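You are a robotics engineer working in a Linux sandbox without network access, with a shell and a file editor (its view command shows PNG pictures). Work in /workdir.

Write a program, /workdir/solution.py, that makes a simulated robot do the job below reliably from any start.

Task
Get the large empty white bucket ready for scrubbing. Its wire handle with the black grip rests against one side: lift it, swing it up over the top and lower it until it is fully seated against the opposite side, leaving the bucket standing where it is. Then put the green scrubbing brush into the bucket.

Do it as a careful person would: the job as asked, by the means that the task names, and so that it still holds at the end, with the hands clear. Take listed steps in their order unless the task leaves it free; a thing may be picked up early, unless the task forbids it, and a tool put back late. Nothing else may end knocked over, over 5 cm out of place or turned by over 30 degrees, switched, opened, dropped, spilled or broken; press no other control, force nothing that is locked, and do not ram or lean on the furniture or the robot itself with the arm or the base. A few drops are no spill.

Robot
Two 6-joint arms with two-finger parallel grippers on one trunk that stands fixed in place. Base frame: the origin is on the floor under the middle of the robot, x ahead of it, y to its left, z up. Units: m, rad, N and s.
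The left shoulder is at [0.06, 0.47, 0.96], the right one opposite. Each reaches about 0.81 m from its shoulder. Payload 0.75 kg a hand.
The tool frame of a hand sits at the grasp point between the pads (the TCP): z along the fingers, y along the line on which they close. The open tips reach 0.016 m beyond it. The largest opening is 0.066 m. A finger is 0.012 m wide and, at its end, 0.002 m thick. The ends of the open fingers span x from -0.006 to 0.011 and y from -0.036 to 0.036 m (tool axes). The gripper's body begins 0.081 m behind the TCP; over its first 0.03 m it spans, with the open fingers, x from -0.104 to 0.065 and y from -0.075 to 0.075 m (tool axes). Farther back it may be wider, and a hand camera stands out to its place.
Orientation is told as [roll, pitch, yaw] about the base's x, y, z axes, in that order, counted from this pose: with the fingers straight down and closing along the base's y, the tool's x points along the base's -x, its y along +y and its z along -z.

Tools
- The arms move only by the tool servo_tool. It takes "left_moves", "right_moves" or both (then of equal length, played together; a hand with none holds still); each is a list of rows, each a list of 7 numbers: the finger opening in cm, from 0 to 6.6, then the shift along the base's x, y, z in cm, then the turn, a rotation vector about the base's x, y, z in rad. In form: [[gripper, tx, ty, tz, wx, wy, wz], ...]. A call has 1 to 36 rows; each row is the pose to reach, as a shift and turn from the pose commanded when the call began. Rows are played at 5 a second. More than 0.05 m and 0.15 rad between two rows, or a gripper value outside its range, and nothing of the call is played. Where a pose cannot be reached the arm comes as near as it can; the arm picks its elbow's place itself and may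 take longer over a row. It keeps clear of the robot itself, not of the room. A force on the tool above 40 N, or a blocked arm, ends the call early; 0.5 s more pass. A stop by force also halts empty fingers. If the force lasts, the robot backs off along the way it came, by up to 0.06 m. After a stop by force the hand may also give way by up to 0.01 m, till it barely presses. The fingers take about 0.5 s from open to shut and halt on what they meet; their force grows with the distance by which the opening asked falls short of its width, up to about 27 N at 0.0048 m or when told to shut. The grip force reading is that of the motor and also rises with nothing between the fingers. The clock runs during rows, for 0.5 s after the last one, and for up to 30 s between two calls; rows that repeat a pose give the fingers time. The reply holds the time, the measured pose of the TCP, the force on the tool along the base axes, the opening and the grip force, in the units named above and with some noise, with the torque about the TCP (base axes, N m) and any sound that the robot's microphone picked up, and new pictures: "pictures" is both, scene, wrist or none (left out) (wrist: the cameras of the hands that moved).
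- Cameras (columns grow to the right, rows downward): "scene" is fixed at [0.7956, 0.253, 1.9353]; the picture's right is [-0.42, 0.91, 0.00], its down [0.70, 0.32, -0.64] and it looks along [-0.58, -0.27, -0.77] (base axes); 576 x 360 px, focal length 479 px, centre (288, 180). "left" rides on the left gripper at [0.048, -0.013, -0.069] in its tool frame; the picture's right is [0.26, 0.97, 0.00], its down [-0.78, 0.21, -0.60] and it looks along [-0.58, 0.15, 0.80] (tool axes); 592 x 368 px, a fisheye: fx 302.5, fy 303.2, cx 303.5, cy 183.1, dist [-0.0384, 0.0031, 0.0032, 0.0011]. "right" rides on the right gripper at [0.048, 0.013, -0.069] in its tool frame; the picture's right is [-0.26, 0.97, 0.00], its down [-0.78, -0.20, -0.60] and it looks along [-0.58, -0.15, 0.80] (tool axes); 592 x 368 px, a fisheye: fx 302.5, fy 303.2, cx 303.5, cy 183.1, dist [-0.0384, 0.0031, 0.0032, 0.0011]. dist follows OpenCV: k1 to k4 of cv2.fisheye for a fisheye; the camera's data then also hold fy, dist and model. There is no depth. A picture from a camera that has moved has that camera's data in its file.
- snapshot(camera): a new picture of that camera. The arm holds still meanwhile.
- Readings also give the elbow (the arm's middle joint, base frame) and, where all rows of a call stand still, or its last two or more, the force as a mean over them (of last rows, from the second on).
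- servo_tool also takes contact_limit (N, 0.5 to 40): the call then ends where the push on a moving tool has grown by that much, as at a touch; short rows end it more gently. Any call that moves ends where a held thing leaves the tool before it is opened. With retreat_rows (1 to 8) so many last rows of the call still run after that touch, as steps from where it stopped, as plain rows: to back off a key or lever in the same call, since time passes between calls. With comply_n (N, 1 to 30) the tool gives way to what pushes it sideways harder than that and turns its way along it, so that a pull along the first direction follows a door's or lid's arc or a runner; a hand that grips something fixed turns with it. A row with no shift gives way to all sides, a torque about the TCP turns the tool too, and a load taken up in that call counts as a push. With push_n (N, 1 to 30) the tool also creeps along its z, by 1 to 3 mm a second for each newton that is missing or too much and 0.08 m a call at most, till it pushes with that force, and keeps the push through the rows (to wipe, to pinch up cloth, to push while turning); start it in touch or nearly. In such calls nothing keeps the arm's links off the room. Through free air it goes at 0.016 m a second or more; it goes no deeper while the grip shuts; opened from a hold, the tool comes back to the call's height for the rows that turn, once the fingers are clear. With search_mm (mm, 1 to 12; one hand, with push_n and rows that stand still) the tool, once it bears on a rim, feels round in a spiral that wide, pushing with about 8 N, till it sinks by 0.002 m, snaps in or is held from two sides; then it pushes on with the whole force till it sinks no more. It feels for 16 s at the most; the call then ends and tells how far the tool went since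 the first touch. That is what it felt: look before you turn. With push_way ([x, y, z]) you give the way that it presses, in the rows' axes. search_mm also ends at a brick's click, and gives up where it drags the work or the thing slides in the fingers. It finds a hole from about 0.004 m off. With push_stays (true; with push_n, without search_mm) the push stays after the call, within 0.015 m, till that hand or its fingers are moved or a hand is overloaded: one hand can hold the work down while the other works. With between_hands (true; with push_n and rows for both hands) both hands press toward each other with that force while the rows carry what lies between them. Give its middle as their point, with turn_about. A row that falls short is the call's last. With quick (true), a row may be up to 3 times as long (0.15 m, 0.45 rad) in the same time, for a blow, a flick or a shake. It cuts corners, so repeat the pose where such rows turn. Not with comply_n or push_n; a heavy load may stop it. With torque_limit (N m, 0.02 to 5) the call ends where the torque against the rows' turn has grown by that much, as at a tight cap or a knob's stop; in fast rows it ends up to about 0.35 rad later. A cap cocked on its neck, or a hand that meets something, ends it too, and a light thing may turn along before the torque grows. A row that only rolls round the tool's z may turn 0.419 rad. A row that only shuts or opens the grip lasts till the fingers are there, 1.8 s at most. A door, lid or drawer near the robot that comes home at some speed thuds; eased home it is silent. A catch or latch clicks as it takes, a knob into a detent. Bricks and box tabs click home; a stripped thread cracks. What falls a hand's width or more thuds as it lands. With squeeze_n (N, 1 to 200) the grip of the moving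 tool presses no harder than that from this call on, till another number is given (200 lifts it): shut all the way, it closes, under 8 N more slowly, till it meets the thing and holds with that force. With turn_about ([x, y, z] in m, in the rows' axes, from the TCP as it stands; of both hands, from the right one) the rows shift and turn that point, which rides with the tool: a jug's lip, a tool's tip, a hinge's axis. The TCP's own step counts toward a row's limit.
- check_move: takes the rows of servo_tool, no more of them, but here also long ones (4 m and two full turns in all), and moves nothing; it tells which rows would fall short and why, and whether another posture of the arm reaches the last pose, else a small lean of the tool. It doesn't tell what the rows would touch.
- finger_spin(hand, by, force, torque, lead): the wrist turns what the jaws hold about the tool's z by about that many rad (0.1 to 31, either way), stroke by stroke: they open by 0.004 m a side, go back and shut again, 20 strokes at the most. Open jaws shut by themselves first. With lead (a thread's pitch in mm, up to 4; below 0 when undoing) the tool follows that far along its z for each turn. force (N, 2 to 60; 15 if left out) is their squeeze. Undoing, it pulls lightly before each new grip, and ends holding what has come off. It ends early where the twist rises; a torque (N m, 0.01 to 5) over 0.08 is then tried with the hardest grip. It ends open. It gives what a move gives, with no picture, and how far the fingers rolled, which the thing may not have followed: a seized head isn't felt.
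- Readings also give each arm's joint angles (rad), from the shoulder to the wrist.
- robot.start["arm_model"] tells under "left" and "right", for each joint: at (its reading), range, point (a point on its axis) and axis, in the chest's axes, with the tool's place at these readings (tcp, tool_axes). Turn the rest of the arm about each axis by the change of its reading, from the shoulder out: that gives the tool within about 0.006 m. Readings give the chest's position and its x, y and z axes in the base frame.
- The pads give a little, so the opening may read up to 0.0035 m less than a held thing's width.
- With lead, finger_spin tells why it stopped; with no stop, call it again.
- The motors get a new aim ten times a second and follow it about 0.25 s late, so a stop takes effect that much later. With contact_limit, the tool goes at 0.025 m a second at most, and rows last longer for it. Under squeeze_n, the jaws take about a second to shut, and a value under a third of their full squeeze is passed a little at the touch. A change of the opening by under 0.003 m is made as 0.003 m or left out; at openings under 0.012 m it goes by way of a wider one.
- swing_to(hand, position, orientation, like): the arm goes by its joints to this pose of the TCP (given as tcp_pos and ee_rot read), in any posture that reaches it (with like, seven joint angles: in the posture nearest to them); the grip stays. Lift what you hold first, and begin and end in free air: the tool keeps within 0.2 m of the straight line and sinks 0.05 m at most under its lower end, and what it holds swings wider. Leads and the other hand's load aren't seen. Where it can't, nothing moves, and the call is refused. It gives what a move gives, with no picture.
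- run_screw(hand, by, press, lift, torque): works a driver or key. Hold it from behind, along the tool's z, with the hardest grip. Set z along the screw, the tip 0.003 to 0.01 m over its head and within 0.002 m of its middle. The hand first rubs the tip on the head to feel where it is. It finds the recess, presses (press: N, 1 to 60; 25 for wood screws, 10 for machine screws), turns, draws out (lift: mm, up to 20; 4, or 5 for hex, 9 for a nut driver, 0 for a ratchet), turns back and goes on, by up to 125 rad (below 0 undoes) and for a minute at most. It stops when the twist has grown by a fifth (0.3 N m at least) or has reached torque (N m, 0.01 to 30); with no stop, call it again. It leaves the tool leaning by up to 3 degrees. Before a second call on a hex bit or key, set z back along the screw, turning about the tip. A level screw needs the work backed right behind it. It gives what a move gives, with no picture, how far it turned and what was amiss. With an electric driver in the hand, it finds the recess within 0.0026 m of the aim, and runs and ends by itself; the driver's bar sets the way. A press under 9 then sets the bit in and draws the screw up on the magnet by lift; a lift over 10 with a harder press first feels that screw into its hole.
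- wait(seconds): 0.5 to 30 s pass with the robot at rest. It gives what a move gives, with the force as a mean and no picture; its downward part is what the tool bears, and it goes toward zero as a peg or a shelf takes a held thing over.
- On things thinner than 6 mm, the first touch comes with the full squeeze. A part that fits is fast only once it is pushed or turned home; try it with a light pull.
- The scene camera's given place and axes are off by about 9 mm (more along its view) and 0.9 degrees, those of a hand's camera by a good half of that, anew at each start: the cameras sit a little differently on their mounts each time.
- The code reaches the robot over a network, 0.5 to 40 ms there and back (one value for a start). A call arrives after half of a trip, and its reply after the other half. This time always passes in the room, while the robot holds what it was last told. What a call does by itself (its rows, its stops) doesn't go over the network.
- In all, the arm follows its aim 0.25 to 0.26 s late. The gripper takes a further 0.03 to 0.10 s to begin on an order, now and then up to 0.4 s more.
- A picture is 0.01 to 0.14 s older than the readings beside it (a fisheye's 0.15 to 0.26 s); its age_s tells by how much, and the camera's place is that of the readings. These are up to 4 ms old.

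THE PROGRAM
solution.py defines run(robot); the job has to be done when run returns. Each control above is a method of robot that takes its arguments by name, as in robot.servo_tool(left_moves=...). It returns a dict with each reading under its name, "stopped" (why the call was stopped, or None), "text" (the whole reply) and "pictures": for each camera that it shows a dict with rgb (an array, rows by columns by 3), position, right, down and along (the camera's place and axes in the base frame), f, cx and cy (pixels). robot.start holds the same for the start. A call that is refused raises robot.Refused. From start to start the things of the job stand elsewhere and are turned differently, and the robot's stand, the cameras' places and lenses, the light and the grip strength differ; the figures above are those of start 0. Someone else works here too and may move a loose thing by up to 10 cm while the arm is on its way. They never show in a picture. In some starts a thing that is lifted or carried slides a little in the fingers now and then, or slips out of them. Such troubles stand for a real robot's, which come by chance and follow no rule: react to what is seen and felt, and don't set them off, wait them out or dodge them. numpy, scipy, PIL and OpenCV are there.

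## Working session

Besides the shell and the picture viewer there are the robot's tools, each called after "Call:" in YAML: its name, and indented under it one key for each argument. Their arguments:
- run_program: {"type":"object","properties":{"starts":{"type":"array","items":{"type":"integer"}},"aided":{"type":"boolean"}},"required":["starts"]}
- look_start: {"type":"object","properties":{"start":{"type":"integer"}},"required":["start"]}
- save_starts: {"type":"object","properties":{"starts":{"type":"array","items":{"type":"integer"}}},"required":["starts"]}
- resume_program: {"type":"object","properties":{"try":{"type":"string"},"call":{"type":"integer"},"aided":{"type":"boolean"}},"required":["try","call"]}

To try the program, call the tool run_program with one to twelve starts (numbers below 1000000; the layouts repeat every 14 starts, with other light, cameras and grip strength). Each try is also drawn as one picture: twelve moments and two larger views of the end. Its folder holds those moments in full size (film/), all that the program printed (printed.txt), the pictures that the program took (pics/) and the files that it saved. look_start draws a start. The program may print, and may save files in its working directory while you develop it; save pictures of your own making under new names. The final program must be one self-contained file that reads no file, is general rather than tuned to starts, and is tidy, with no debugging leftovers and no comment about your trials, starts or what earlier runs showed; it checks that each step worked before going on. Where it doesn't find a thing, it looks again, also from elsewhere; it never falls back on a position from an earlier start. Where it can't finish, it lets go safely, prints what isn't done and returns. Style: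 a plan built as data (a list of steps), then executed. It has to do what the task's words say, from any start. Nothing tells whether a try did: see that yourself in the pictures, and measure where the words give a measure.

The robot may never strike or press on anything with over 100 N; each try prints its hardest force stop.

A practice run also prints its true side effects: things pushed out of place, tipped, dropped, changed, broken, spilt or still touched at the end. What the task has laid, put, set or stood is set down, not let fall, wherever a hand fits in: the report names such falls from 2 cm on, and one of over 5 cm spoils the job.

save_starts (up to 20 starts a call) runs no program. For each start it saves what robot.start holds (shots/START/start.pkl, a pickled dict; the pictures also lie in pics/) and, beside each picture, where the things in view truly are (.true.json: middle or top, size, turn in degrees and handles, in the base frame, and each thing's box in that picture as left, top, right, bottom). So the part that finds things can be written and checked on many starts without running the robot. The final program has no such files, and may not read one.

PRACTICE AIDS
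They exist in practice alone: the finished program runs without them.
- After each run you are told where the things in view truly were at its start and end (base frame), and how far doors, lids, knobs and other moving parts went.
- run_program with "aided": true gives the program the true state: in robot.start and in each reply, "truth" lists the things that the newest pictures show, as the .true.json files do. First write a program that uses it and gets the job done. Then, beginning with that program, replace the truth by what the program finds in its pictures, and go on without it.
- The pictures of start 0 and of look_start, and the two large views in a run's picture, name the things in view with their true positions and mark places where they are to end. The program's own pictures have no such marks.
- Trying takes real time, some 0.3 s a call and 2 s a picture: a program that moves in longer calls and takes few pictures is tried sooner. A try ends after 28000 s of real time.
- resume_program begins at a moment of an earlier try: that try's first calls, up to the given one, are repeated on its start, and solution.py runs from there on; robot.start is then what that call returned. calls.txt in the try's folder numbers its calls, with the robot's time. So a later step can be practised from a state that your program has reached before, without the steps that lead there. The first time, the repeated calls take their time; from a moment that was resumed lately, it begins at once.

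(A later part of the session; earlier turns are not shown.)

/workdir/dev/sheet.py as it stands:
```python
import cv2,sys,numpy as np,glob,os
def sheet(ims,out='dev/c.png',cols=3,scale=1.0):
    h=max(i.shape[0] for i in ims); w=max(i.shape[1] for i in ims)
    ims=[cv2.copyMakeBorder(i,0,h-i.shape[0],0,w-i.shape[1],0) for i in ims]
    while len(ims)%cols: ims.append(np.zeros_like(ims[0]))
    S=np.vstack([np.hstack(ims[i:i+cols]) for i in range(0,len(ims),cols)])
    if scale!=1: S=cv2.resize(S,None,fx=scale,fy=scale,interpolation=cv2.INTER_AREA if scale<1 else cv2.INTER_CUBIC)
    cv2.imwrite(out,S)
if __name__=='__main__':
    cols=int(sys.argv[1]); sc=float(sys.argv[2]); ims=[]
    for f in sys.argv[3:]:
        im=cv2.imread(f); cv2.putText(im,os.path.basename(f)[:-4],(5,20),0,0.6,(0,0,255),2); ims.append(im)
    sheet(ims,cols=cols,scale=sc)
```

Call:
run_program:
  starts: [8000,8001,8002,8003,8004,8005,8006,8007,8008,8009,8010,8011]

```text
start 8000: the program ran to its end; ended at 244 s after 147 calls; force stops 0; side effects: none; picture: runs/062_start8000/film.png
truly, at the start (base frame, m): bucket handle middle [0.309, -0.046, 1.098], turned to 93.0 degrees (shut 93.0, open -93.0); scrubbing brush middle [0.38, 0.24, 0.902], turned 156.0 degrees; bucket middle [0.438, -0.015, 0.992], turned -77.0 degrees; wooden spoon middle [0.469, 0.63, 0.868], turned 88.0 degrees; bench burner knob middle [0.632, 0.428, 0.923], turned to 0.0 degrees (shut 0.0, open 160.0); bench burner spark button middle [0.634, 0.32, 0.923], slid to -0.0 (shut 0.0, open 0.006)
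truly, at the end (base frame, m): bucket handle middle [0.567, 0.017, 1.098], turned to -93.0 degrees (shut 93.0, open -93.0); scrubbing brush middle [0.436, -0.013, 0.906], turned 55.0 degrees; bucket middle [0.438, -0.013, 0.992], turned -77.0 degrees; wooden spoon middle [0.469, 0.63, 0.868], turned 88.0 degrees; bench burner knob middle [0.632, 0.428, 0.923], turned to 0.0 degrees (shut 0.0, open 160.0)
truly, parts that move: bucket handle turns from 93 (shut) to -93 (open) degrees: 93 at the start, -93 to 93 on the way, -93 at the end; bench burner knob turns from 0 (shut) to 160 (open) degrees: 0 at the start, 0 to 0 on the way, 0 at the end; bench burner spark button slides from 0 (shut) to 6 (open) mm: -0 at the start, -0 to -0 on the way, -0 at the end
Done: the handle is seated on the other side and the brush is in the bucket.

start 8001: the program ran to its end; ended at 274 s after 179 calls; force stops 0; side effects: none; picture: runs/062_start8001/film.png
truly, at the start (base frame, m): bucket handle middle [0.379, 0.036, 1.098], turned to 93.0 degrees (shut 93.0, open -93.0); scrubbing brush middle [0.368, 0.398, 0.902], turned -157.0 degrees; bucket middle [0.445, -0.079, 0.992], turned -150.0 degrees; wooden spoon middle [0.516, 0.58, 0.868], turned 88.0 degrees; bench burner knob middle [0.632, 0.378, 0.923], turned to 0.0 degrees (shut 0.0, open 160.0)
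truly, at the end (base frame, m): bucket handle middle [0.511, -0.195, 1.098], turned to -93.0 degrees (shut 93.0, open -93.0); scrubbing brush middle [0.45, -0.078, 0.906], turned 47.0 degrees; bucket middle [0.445, -0.079, 0.992], turned -150.0 degrees; wooden spoon middle [0.516, 0.58, 0.868], turned 88.0 degrees; bench burner knob middle [0.632, 0.378, 0.923], turned to 0.0 degrees (shut 0.0, open 160.0)
truly, parts that move: bucket handle turns from 93 (shut) to -93 (open) degrees: 93 at the start, -93 to 93 on the way, -93 at the end; bench burner knob turns from 0 (shut) to 160 (open) degrees: 0 at the start, 0 to 0 on the way, 0 at the end; bench burner spark button slides from 0 (shut) to 6 (open) mm: -0 at the start, -0 to -0 on the way, -0 at the end
Could not get the brush into the better hand: the left arm fell short (stopped in row 5 (left hand): the held thing left the tool; the commanded pose is now the measured one).
Could not get the brush into the better hand: the brush slid in the fingers.
Done: the handle is seated on the other side and the brush is in the bucket.

start 8002: the program ran to its end; ended at 232 s after 150 calls; force stops 0; side effects: none; picture: runs/062_start8002/film.png
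truly, at the start (base frame, m): bucket handle middle [0.364, 0.023, 1.098], turned to 93.0 degrees (shut 93.0, open -93.0); scrubbing brush middle [0.442, 0.282, 0.902], turned -19.0 degrees; bucket middle [0.442, -0.084, 0.992], turned -144.0 degrees; wooden spoon middle [0.49, 0.53, 0.868], turned 88.0 degrees
truly, at the end (base frame, m): bucket handle middle [0.52, -0.192, 1.098], turned to -93.0 degrees (shut 93.0, open -93.0); scrubbing brush middle [0.447, -0.083, 0.906], turned -135.0 degrees; bucket middle [0.442, -0.085, 0.992], turned -144.0 degrees; wooden spoon middle [0.49, 0.53, 0.868], turned 88.0 degrees
truly, parts that move: bucket handle turns from 93 (shut) to -93 (open) degrees: 93 at the start, -93 to 93 on the way, -93 at the end; bench burner knob turns from 0 (shut) to 160 (open) degrees: 0 at the start, 0 to 0 on the way, 0 at the end; bench burner spark button slides from 0 (shut) to 6 (open) mm: -0 at the start, -0 to -0 on the way, -0 at the end
Done: the handle is seated on the other side and the brush is in the bucket.

start 8003: the program ran to its end; ended at 221 s after 143 calls; force stops 0; side effects: none; picture: runs/062_start8003/film.png
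truly, at the start (base frame, m): bucket handle middle [0.442, 0.078, 1.098], turned to 93.0 degrees (shut 93.0, open -93.0); scrubbing brush middle [0.494, 0.234, 0.902], turned -69.0 degrees; bucket middle [0.49, -0.046, 0.992], turned -159.0 degrees; wooden spoon middle [0.55, 0.58, 0.868], turned 88.0 degrees
truly, at the end (base frame, m): bucket handle middle [0.537, -0.17, 1.098], turned to -93.0 degrees (shut 93.0, open -93.0); scrubbing brush middle [0.472, -0.056, 0.906], turned 38.0 degrees; bucket middle [0.489, -0.046, 0.992], turned -159.0 degrees; wooden spoon middle [0.55, 0.58, 0.868], turned 88.0 degrees
truly, parts that move: bucket handle turns from 93 (shut) to -93 (open) degrees: 93 at the start, -93 to 93 on the way, -93 at the end; bench burner spark button slides from 0 (shut) to 6 (open) mm: -0 at the start, -0 to -0 on the way, -0 at the end; bench burner knob turns from 0 (shut) to 160 (open) degrees: 0 at the start, 0 to 0 on the way, 0 at the end
Done: the handle is seated on the other side and the brush is in the bucket.

start 8004: the program ran to its end; ended at 195 s after 119 calls; force stops 0; side effects: none; picture: runs/062_start8004/film.png
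truly, at the start (base frame, m): bucket handle middle [0.287, -0.076, 1.098], turned to 93.0 degrees (shut 93.0, open -93.0); scrubbing brush middle [0.343, 0.272, 0.902], turned 152.0 degrees; bucket middle [0.405, -0.015, 0.992], turned -63.0 degrees; wooden spoon middle [0.452, 0.63, 0.868], turned 88.0 degrees; bench burner knob middle [0.632, 0.428, 0.923], turned to 0.0 degrees (shut 0.0, open 160.0)
truly, at the end (base frame, m): bucket handle middle [0.524, 0.046, 1.098], turned to -93.0 degrees (shut 93.0, open -93.0); scrubbing brush middle [0.401, 0.004, 0.906], turned 129.0 degrees; bucket middle [0.406, -0.013, 0.992], turned -63.0 degrees; wooden spoon middle [0.452, 0.63, 0.868], turned 88.0 degrees; bench burner knob middle [0.632, 0.428, 0.923], turned to 0.0 degrees (shut 0.0, open 160.0); bench burner spark button middle [0.634, 0.32, 0.923], slid to -0.0 (shut 0.0, open 0.006)
truly, parts that move: bucket handle turns from 93 (shut) to -93 (open) degrees: 93 at the start, -93 to 93 on the way, -93 at the end; bench burner knob turns from 0 (shut) to 160 (open) degrees: 0 at the start, 0 to 0 on the way, 0 at the end; bench burner spark button slides from 0 (shut) to 6 (open) mm: -0 at the start, -0 to -0 on the way, -0 at the end
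Done: the handle is seated on the other side and the brush is in the bucket.

start 8005: the program ran to its end; ended at 240 s after 149 calls; force stops 0; side effects: none; picture: runs/062_start8005/film.png
truly, at the start (base frame, m): bucket handle middle [0.251, -0.107, 1.098], turned to 93.0 degrees (shut 93.0, open -93.0); scrubbing brush middle [0.473, 0.309, 0.902], turned -29.0 degrees; bucket middle [0.381, -0.079, 0.992], turned -78.0 degrees; wooden spoon middle [0.505, 0.58, 0.868], turned 88.0 degrees; bench burner knob middle [0.632, 0.378, 0.923], turned to 0.0 degrees (shut 0.0, open 160.0)
truly, at the end (base frame, m): bucket handle middle [0.51, -0.05, 1.098], turned to -93.0 degrees (shut 93.0, open -93.0); scrubbing brush middle [0.39, -0.063, 0.906], turned -127.0 degrees; bucket middle [0.38, -0.078, 0.992], turned -78.0 degrees; wooden spoon middle [0.505, 0.58, 0.868], turned 88.0 degrees; bench burner knob middle [0.632, 0.378, 0.923], turned to 0.0 degrees (shut 0.0, open 160.0)
truly, parts that move: bucket handle turns from 93 (shut) to -93 (open) degrees: 93 at the start, -93 to 93 on the way, -93 at the end; bench burner knob turns from 0 (shut) to 160 (open) degrees: 0 at the start, 0 to 0 on the way, 0 at the end; bench burner spark button slides from 0 (shut) to 6 (open) mm: -0 at the start, -0 to -0 on the way, -0 at the end
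Done: the handle is seated on the other side and the brush is in the bucket.

start 8006: the program ran to its end; ended at 225 s after 143 calls; force stops 0; side effects: none; picture: runs/062_start8006/film.png
truly, at the start (base frame, m): bucket handle middle [0.373, -0.015, 1.098], turned to 93.0 degrees (shut 93.0, open -93.0); scrubbing brush middle [0.341, 0.161, 0.902], turned 168.0 degrees; bucket middle [0.479, -0.095, 0.992], turned -127.0 degrees; wooden spoon middle [0.542, 0.53, 0.868], turned 88.0 degrees
truly, at the end (base frame, m): bucket handle middle [0.584, -0.175, 1.098], turned to -93.0 degrees (shut 93.0, open -93.0); scrubbing brush middle [0.49, -0.089, 0.906], turned 44.0 degrees; bucket middle [0.479, -0.095, 0.992], turned -127.0 degrees; wooden spoon middle [0.542, 0.53, 0.868], turned 88.0 degrees
truly, parts that move: bucket handle turns from 93 (shut) to -93 (open) degrees: 93 at the start, -93 to 93 on the way, -93 at the end; bench burner spark button slides from 0 (shut) to 6 (open) mm: -0 at the start, -0 to -0 on the way, -0 at the end; bench burner knob turns from 0 (shut) to 160 (open) degrees: 0 at the start, 0 to 0 on the way, 0 at the end
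Done: the handle is seated on the other side and the brush is in the bucket.

start 8007: the program ran to its end; ended at 217 s after 126 calls; force stops 0; side effects: none; picture: runs/062_start8007/film.png
truly, at the start (base frame, m): bucket handle middle [0.399, -0.108, 1.098], turned to 93.0 degrees (shut 93.0, open -93.0); scrubbing brush middle [0.41, 0.336, 0.902], turned 101.0 degrees; bucket middle [0.46, 0.01, 0.992], turned -27.0 degrees; wooden spoon middle [0.545, 0.589, 0.868], turned 88.0 degrees; bench burner knob middle [0.632, 0.428, 0.923], turned to 0.0 degrees (shut 0.0, open 160.0); bench burner spark button middle [0.634, 0.32, 0.923], slid to -0.0 (shut 0.0, open 0.006)
truly, at the end (base frame, m): bucket handle middle [0.519, 0.128, 1.098], turned to -93.0 degrees (shut 93.0, open -93.0); scrubbing brush middle [0.461, 0.01, 0.906], turned -46.0 degrees; bucket middle [0.458, 0.01, 0.992], turned -27.0 degrees; wooden spoon middle [0.545, 0.589, 0.868], turned 88.0 degrees; bench burner knob middle [0.632, 0.428, 0.923], turned to 0.0 degrees (shut 0.0, open 160.0); bench burner spark button middle [0.634, 0.32, 0.923], slid to -0.0 (shut 0.0, open 0.006)
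truly, parts that move: bucket handle turns from 93 (shut) to -93 (open) degrees: 93 at the start, -93 to 93 on the way, -93 at the end; bench burner knob turns from 0 (shut) to 160 (open) degrees: 0 at the start, 0 to 0 on the way, 0 at the end; bench burner spark button slides from 0 (shut) to 6 (open) mm: -0 at the start, -0 to -0 on the way, -0 at the end
Could not pick up the brush: the brush is not where it was.
Done: the handle is seated on the other side and the brush is in the bucket.

start 8008: the program ran to its end; ended at 225 s after 146 calls; force stops 0; side effects: none; picture: runs/062_start8008/film.png
truly, at the start (base frame, m): bucket handle middle [0.325, -0.165, 1.098], turned to 93.0 degrees (shut 93.0, open -93.0); scrubbing brush middle [0.365, 0.089, 0.902], turned -65.0 degrees; bucket middle [0.458, -0.17, 0.992], turned -92.0 degrees; wooden spoon middle [0.481, 0.48, 0.868], turned 88.0 degrees; bench burner knob middle [0.632, 0.278, 0.923], turned to 0.0 degrees (shut 0.0, open 160.0)
truly, at the end (base frame, m): bucket handle middle [0.589, -0.178, 1.098], turned to -93.0 degrees (shut 93.0, open -93.0); scrubbing brush middle [0.46, -0.17, 0.906], turned -143.0 degrees; bucket middle [0.457, -0.172, 0.992], turned -92.0 degrees; wooden spoon middle [0.481, 0.48, 0.868], turned 88.0 degrees
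truly, parts that move: bucket handle turns from 93 (shut) to -93 (open) degrees: 93 at the start, -93 to 93 on the way, -93 at the end; bench burner knob turns from 0 (shut) to 160 (open) degrees: 0 at the start, 0 to 0 on the way, 0 at the end; bench burner spark button slides from 0 (shut) to 6 (open) mm: -0 at the start, -0 to -0 on the way, -0 at the end
Done: the handle is seated on the other side and the brush is in the bucket.

start 8009: the program ran to its end; ended at 241 s after 145 calls; force stops 0; side effects: none; picture: runs/062_start8009/film.png
truly, at the start (base frame, m): bucket handle middle [0.304, -0.146, 1.098], turned to 93.0 degrees (shut 93.0, open -93.0); scrubbing brush middle [0.505, 0.128, 0.902], turned 13.0 degrees; bucket middle [0.437, -0.142, 0.992], turned -88.0 degrees; wooden spoon middle [0.545, 0.426, 0.868], turned 88.0 degrees; bench burner knob middle [0.632, 0.278, 0.923], turned to 0.0 degrees (shut 0.0, open 160.0)
truly, at the end (base frame, m): bucket handle middle [0.57, -0.138, 1.098], turned to -93.0 degrees (shut 93.0, open -93.0); scrubbing brush middle [0.44, -0.141, 0.906], turned -138.0 degrees; bucket middle [0.437, -0.143, 0.992], turned -88.0 degrees; wooden spoon middle [0.545, 0.426, 0.868], turned 88.0 degrees
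truly, parts that move: bucket handle turns from 93 (shut) to -93 (open) degrees: 93 at the start, -93 to 93 on the way, -93 at the end; bench burner knob turns from 0 (shut) to 160 (open) degrees: 0 at the start, 0 to 0 on the way, 0 at the end; bench burner spark button slides from 0 (shut) to 6 (open) mm: -0 at the start, -0 to -0 on the way, -0 at the end
Done: the handle is seated on the other side and the brush is in the bucket.

start 8010: the program ran to its end; ended at 204 s after 124 calls; force stops 0; side effects: none; picture: runs/062_start8010/film.png
truly, at the start (base frame, m): bucket handle middle [0.245, 0.069, 1.098], turned to 93.0 degrees (shut 93.0, open -93.0); scrubbing brush middle [0.336, 0.31, 0.902], turned 152.0 degrees; bucket middle [0.372, 0.032, 0.992], turned -106.0 degrees; wooden spoon middle [0.472, 0.53, 0.868], turned 88.0 degrees; bench burner knob middle [0.632, 0.328, 0.923], turned to 0.0 degrees (shut 0.0, open 160.0)
truly, at the end (base frame, m): bucket handle middle [0.496, -0.007, 1.098], turned to -93.0 degrees (shut 93.0, open -93.0); scrubbing brush middle [0.358, 0.046, 0.906], turned 126.0 degrees; bucket middle [0.368, 0.029, 0.992], turned -106.0 degrees; wooden spoon middle [0.472, 0.53, 0.868], turned 88.0 degrees; bench burner knob middle [0.632, 0.328, 0.923], turned to 0.0 degrees (shut 0.0, open 160.0)
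truly, parts that move: bucket handle turns from 93 (shut) to -93 (open) degrees: 93 at the start, -93 to 93 on the way, -93 at the end; bench burner knob turns from 0 (shut) to 160 (open) degrees: 0 at the start, 0 to 0 on the way, 0 at the end; bench burner spark button slides from 0 (shut) to 6 (open) mm: -0 at the start, -0 to -0 on the way, -0 at the end
Done: the handle is seated on the other side and the brush is in the bucket.

start 8011: the program ran to its end; ended at 264 s after 167 calls; force stops 0; side effects: none; picture: runs/062_start8011/film.png
truly, at the start (base frame, m): bucket handle middle [0.364, 0.019, 1.098], turned to 93.0 degrees (shut 93.0, open -93.0); scrubbing brush middle [0.387, 0.36, 0.902], turned -54.0 degrees; bucket middle [0.444, -0.087, 0.992], turned -143.0 degrees; wooden spoon middle [0.56, 0.58, 0.868], turned 88.0 degrees
truly, at the end (base frame, m): bucket handle middle [0.524, -0.193, 1.098], turned to -93.0 degrees (shut 93.0, open -93.0); scrubbing brush middle [0.45, -0.077, 0.906], turned -135.0 degrees; bucket middle [0.444, -0.087, 0.992], turned -143.0 degrees; wooden spoon middle [0.56, 0.58, 0.868], turned 88.0 degrees
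truly, parts that move: bucket handle turns from 93 (shut) to -93 (open) degrees: 93 at the start, -93 to 93 on the way, -93 at the end; bench burner knob turns from 0 (shut) to 160 (open) degrees: 0 at the start, 0 to 0 on the way, 0 at the end; bench burner spark button slides from 0 (shut) to 6 (open) mm: -0 at the start, -0 to -0 on the way, -0 at the end
Could not get the brush into the better hand: the left arm fell short (stopped in row 11 (left hand): the held thing left the tool; the commanded pose is now the measured one).
Could not pick up the brush: the brush slid in the fingers.
Done: the handle is seated on the other side and the brush is in the bucket.
```

View /workdir/runs/062_start8001/film.png

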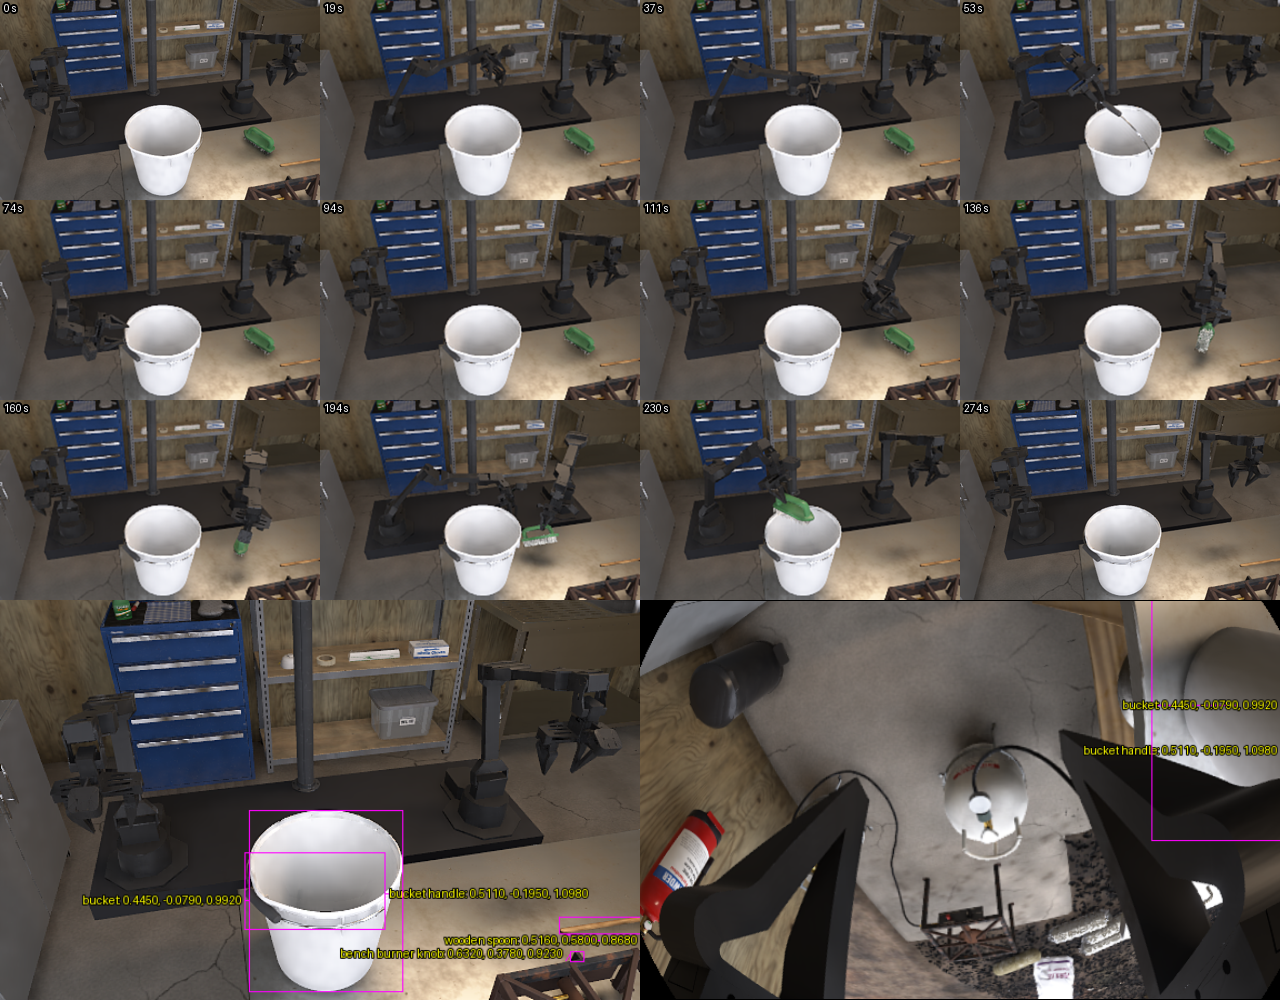

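View /workdir/runs/062_start8011/film.png

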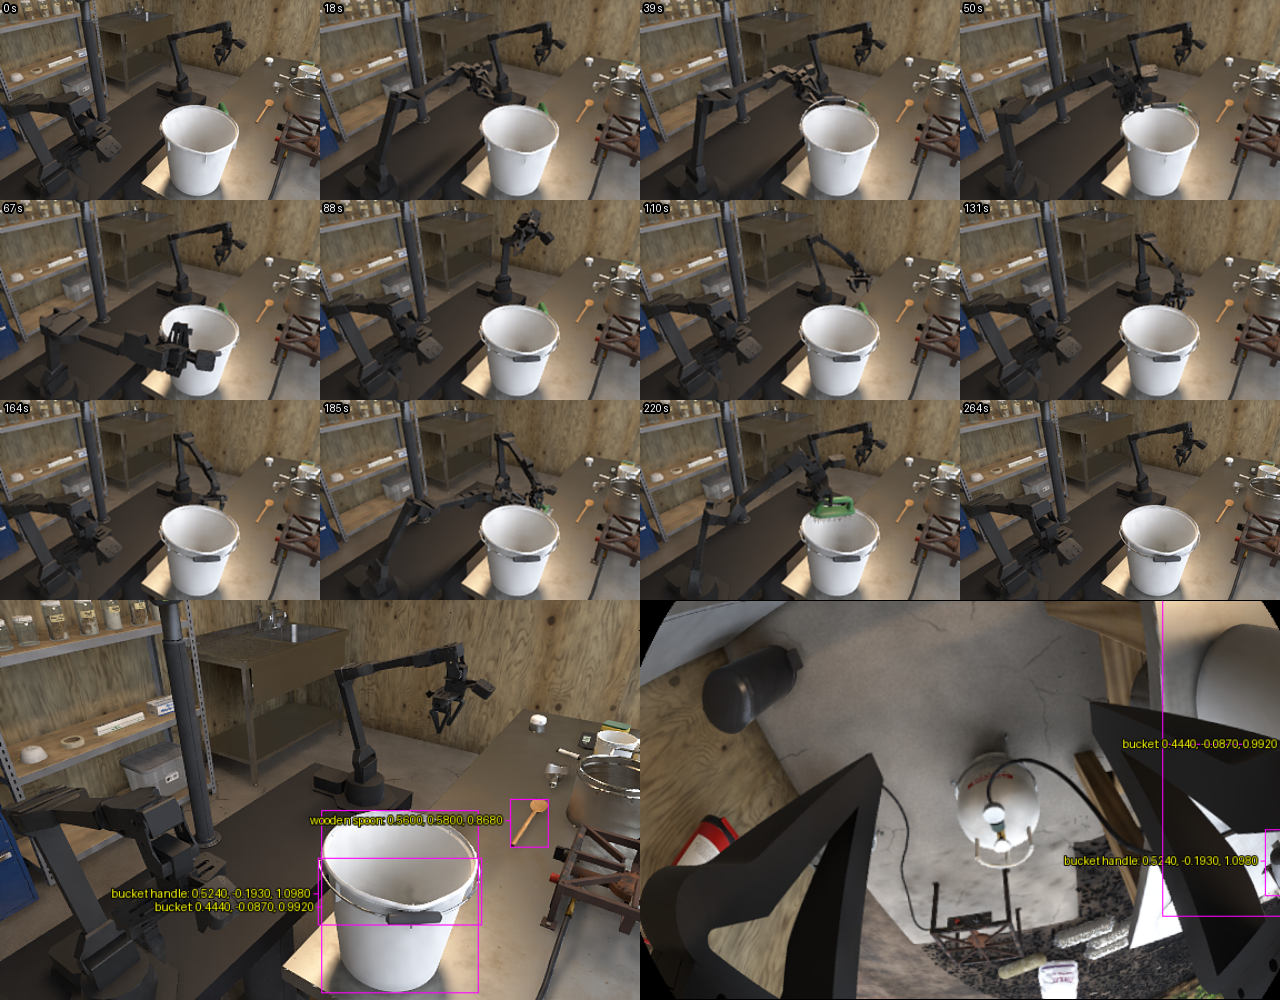

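View /workdir/runs/062_start8007/film.png

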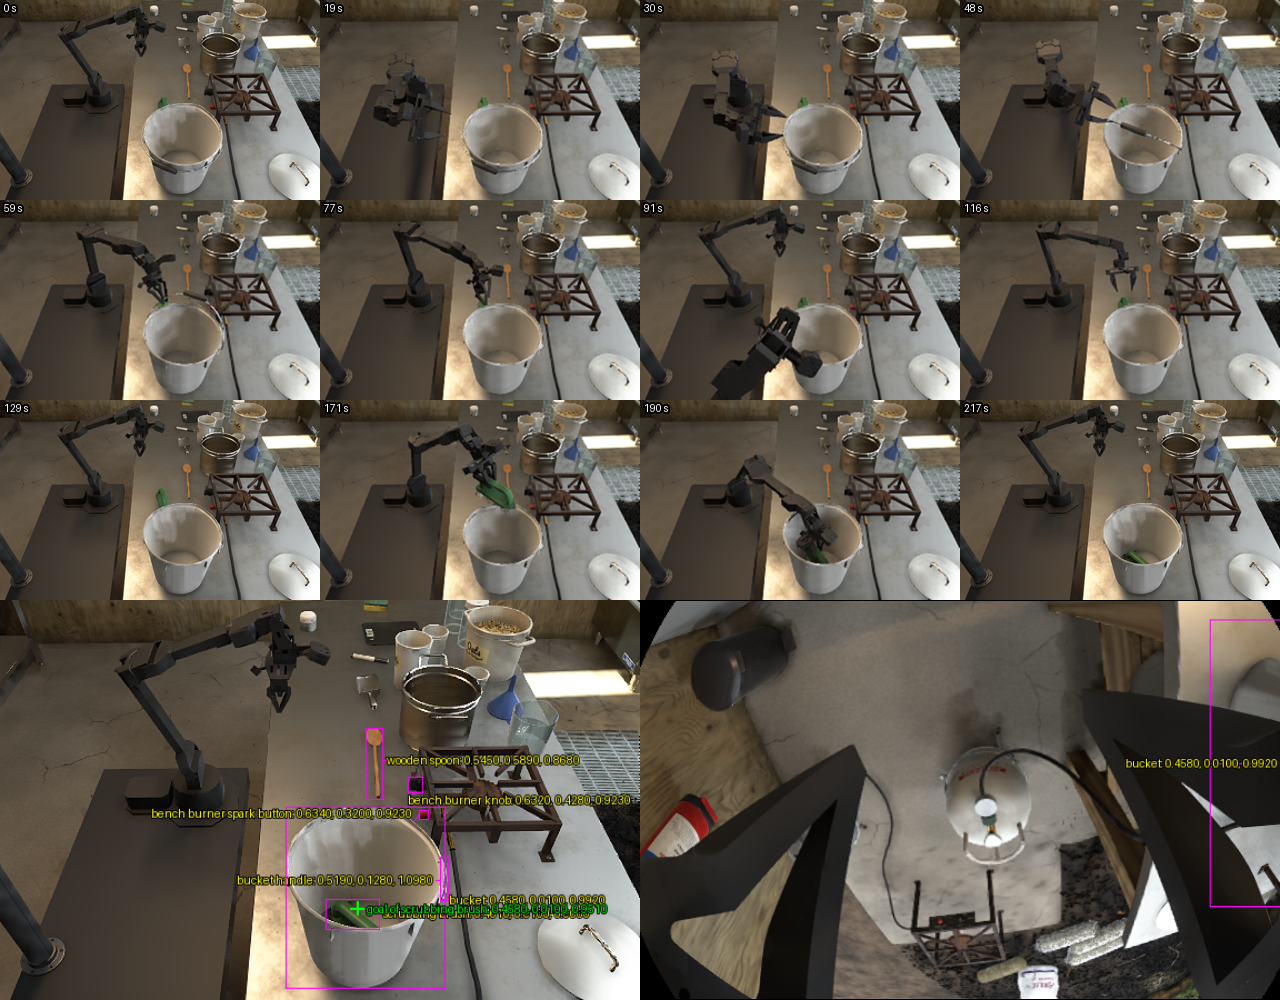

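```bash
cd /workdir && ls runs/062_start8000 runs/062_start8000/film | head -40
```

```text
runs/062_start8000:
calls.txt
film
film.png
pics
printed.txt
solution.py

runs/062_start8000/film:
00_0s.png
01_14s.png
02_30s.png
03_48s.png
04_66s.png
05_79s.png
06_101s.png
07_123s.png
08_148s.png
09_183s.png
10_215s.png
11_244s.png
```

```bash
cd /workdir && L=""; for s in 8000 8001 8002 8003 8004 8005 8006 8007 8008 8009 8010 8011; do L="$L $(ls runs/062_start$s/pics/*.png | tail -1)"; done; python3 dev/sheet.py 4 0.55 $L; cp dev/c.png dev/c_end.png; for s in 8001 8011; do ls runs/062_start$s/pics/*.png | xargs -n1 basename | tr '\n' ' '; echo; done; cmp solution.py runs/062_start8000/solution.py && echo same
```

```text
000_left.png 000_right.png 000_scene.png 004_scene.png 007_right.png 011_right.png 016_right.png 021_right.png 035_right.png 039_right.png 043_right.png 046_right.png 050_right.png 053_right.png 060_right.png 067_right.png 071_right.png 076_left.png 080_scene.png 083_left.png 088_left.png 091_left.png 095_left.png 099_left.png 105_left.png 116_scene.png 119_left.png 123_left.png 126_left.png 132_left.png 137_left.png 141_left.png 145_left.png 150_right.png 154_right.png 157_right.png 163_right.png 174_right.png 178_right.png 180_right.png 184_right.png 186_right.png 193_right.png 198_right.png 201_right.png 206_right.png 
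000_left.png 000_right.png 000_scene.png 004_scene.png 007_right.png 011_right.png 016_right.png 021_right.png 033_right.png 037_right.png 041_right.png 045_right.png 048_right.png 052_right.png 059_right.png 066_right.png 070_right.png 075_left.png 079_scene.png 082_left.png 086_left.png 089_left.png 094_left.png 101_left.png 110_scene.png 113_left.png 117_left.png 120_left.png 124_left.png 130_left.png 135_left.png 141_right.png 145_right.png 148_right.png 153_right.png 162_right.png 166_right.png 168_right.png 172_right.png 174_right.png 180_right.png 185_right.png 188_right.png 193_right.png 
same
```

View /workdir/dev/c_end.png

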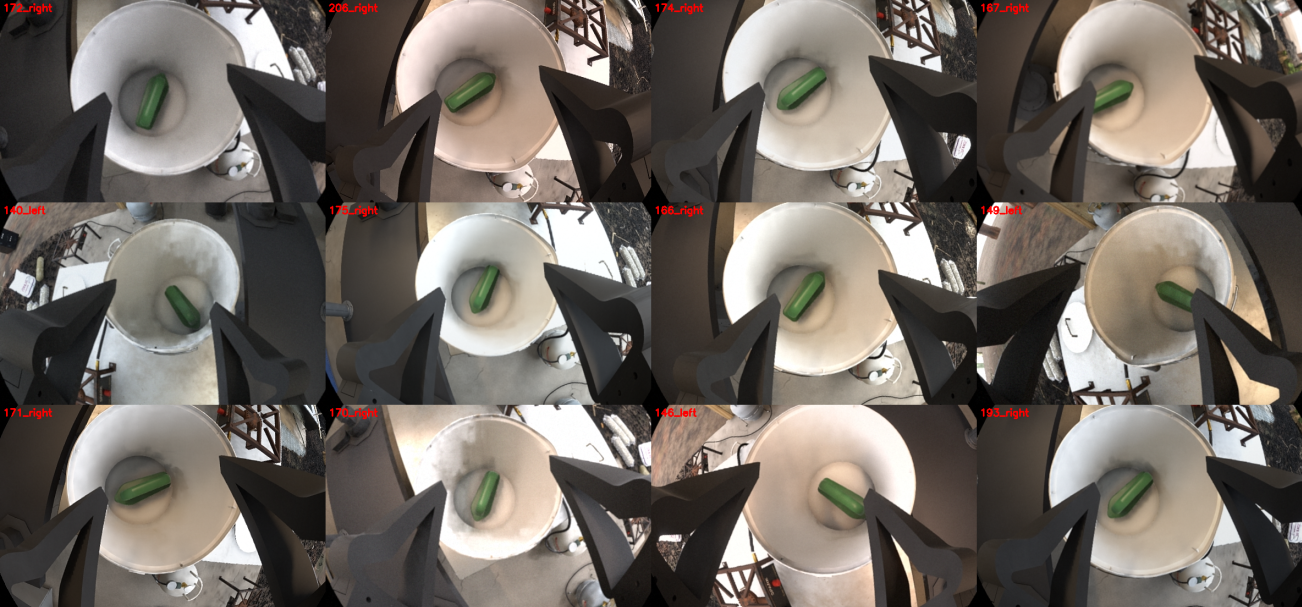

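```bash
cd /workdir && A=runs/062_start8001/pics; B=runs/062_start8011/pics; C=runs/062_start8007/pics; ls $C/*.png | xargs -n1 basename | tr '\n' ' '; python3 dev/sheet.py 4 0.55 $A/083_left.png $A/105_left.png $A/119_left.png $A/141_left.png $B/082_left.png $B/101_left.png $B/113_left.png $B/130_left.png $(ls $C/*.png | awk -F/ '{n=substr($4,1,3)+0} n>72 && n<100' | grep left | head -4)
```

```text
000_left.png 000_right.png 000_scene.png 004_scene.png 008_left.png 011_left.png 016_left.png 021_left.png 033_left.png 037_left.png 041_left.png 045_left.png 048_left.png 052_left.png 059_left.png 066_left.png 070_left.png 075_right.png 079_scene.png 082_left.png 086_left.png 089_left.png 095_scene.png 098_left.png 102_left.png 105_left.png 110_left.png 115_left.png 120_left.png 122_left.png 127_left.png 129_left.png 135_left.png 140_left.png 144_left.png 149_left.png 
```

View /workdir/dev/c.png

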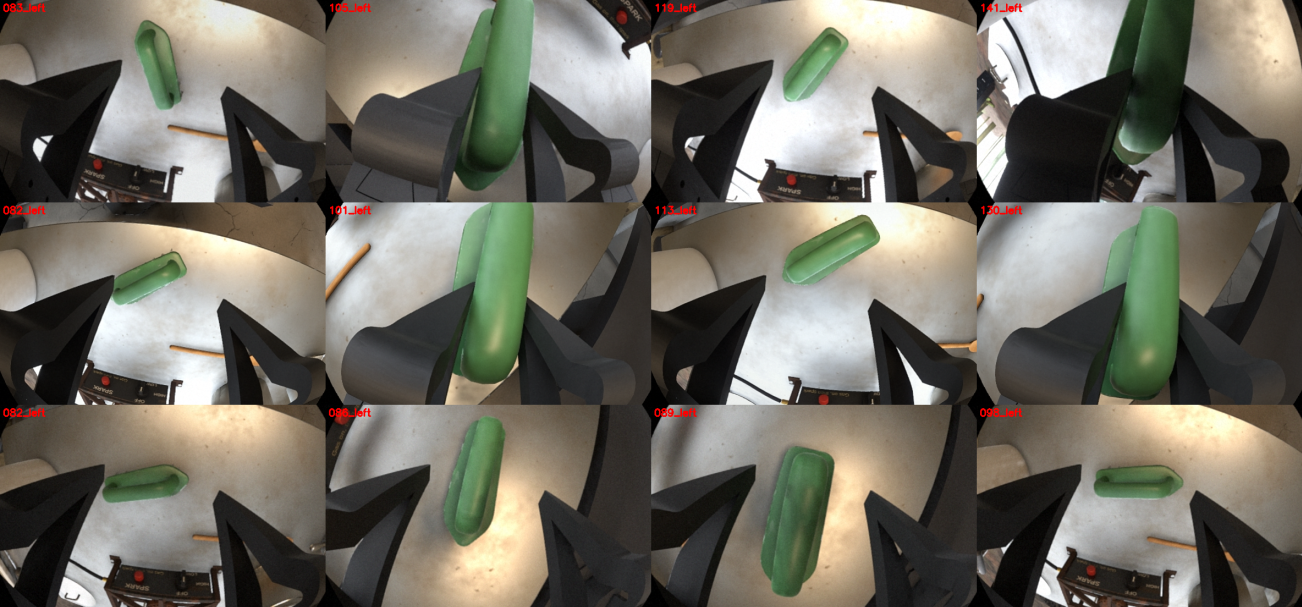

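```bash
cd /workdir && cmp solution.py runs/062_start8011/solution.py && echo "identical to tested" && head -8 solution.py && grep -nE "#" solution.py | grep -vE "^[0-9]+:# -+$" | cut -c1-150 | head -90; grep -nE "pickle|json|np\.(load|save)|imread|imwrite|truth" solution.py
```

```text
identical to tested
"""Swings the bucket's wire handle over to its other side, then sets the scrubbing brush down in the bucket.

The bucket, its handle and the brush are found by laying their outlines on the edges in the cameras' pictures, which
also tells how the arms' readings err. One fingertip lifts the wire and bears it all the way round. The brush is taken
by its bar, passed to the other hand if that one reaches the bucket's floor better, and let go once it bears there.
The steps are listed in PLAN, at the end of this file.
"""
import copy
21:# Geometry helpers
72:# The arms: kinematics and shape
137:# Obstacles and paths
242:# Driving an arm
406:# Cameras and the fitting of outlines
529:# The hand cameras, placed by the fingertips that they see
592:# The bucket, in its own frame: origin under its middle, x toward the side
593:# where the grip rests at first (the spout is opposite), y along the hinge
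712:# What is known: one Gaussian over the errors of the joints and the scene
713:# camera, the bucket's place and turn, and the handle's angle
718:BENCH_MIDDLE = (0.45, 0.0)  # where the hands look for the bucket if the scene's picture doesn't show it
844:        tries[-1].support -= 20 * np.sin(angle)  # a raised wire is easily mistaken for the rim
851:# Swinging the handle: the wire lies on one finger while the hand rolls with it
855:AFAR, BESIDE, UNDER = (-0.06, 0.055), (0.008, 0.016), (0.008, 0.0)  # fingertip below the wire, and out from it
927:# The brush, in its own frame: origin in the middle of its bar, x toward its
928:# nose, z away from its bristles. A pose is a pair of a position and axes.
937:RESTING_WAYS = ((0.0, BAR_HEIGHT, 0.06), (1.8, 0.017, 0.2), (-1.8, 0.017, 0.2))  # roll, bar's height, roll's spread
1097:# Getting the brush to the bucket's floor. A grasp is the tool's pose in the
1098:# brush's frame; the hand that picks it up may have to pass it to the other.
1100:BUCKET_FLOOR = TABLE - 0.002  # a little under the true floor, so that the brush surely bears on it
1285:# The job
1299:    # What is so ----------------------------------------------------------------
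1310:    # Seeing --------------------------------------------------------------------
1348:            fits[-1].support -= 12  # it takes clear evidence to believe that the bucket was shoved
1350:            fit.support += 12 * np.sin(fit.mean[HANDLE])  # a raised wire is close to the lens, and blurred
1402:    # Moving --------------------------------------------------------------------
1544:    # Steps with the handle -----------------------------------------------------
1643:    # Steps with the brush ------------------------------------------------------
1760:# The plan, and carrying it out
```

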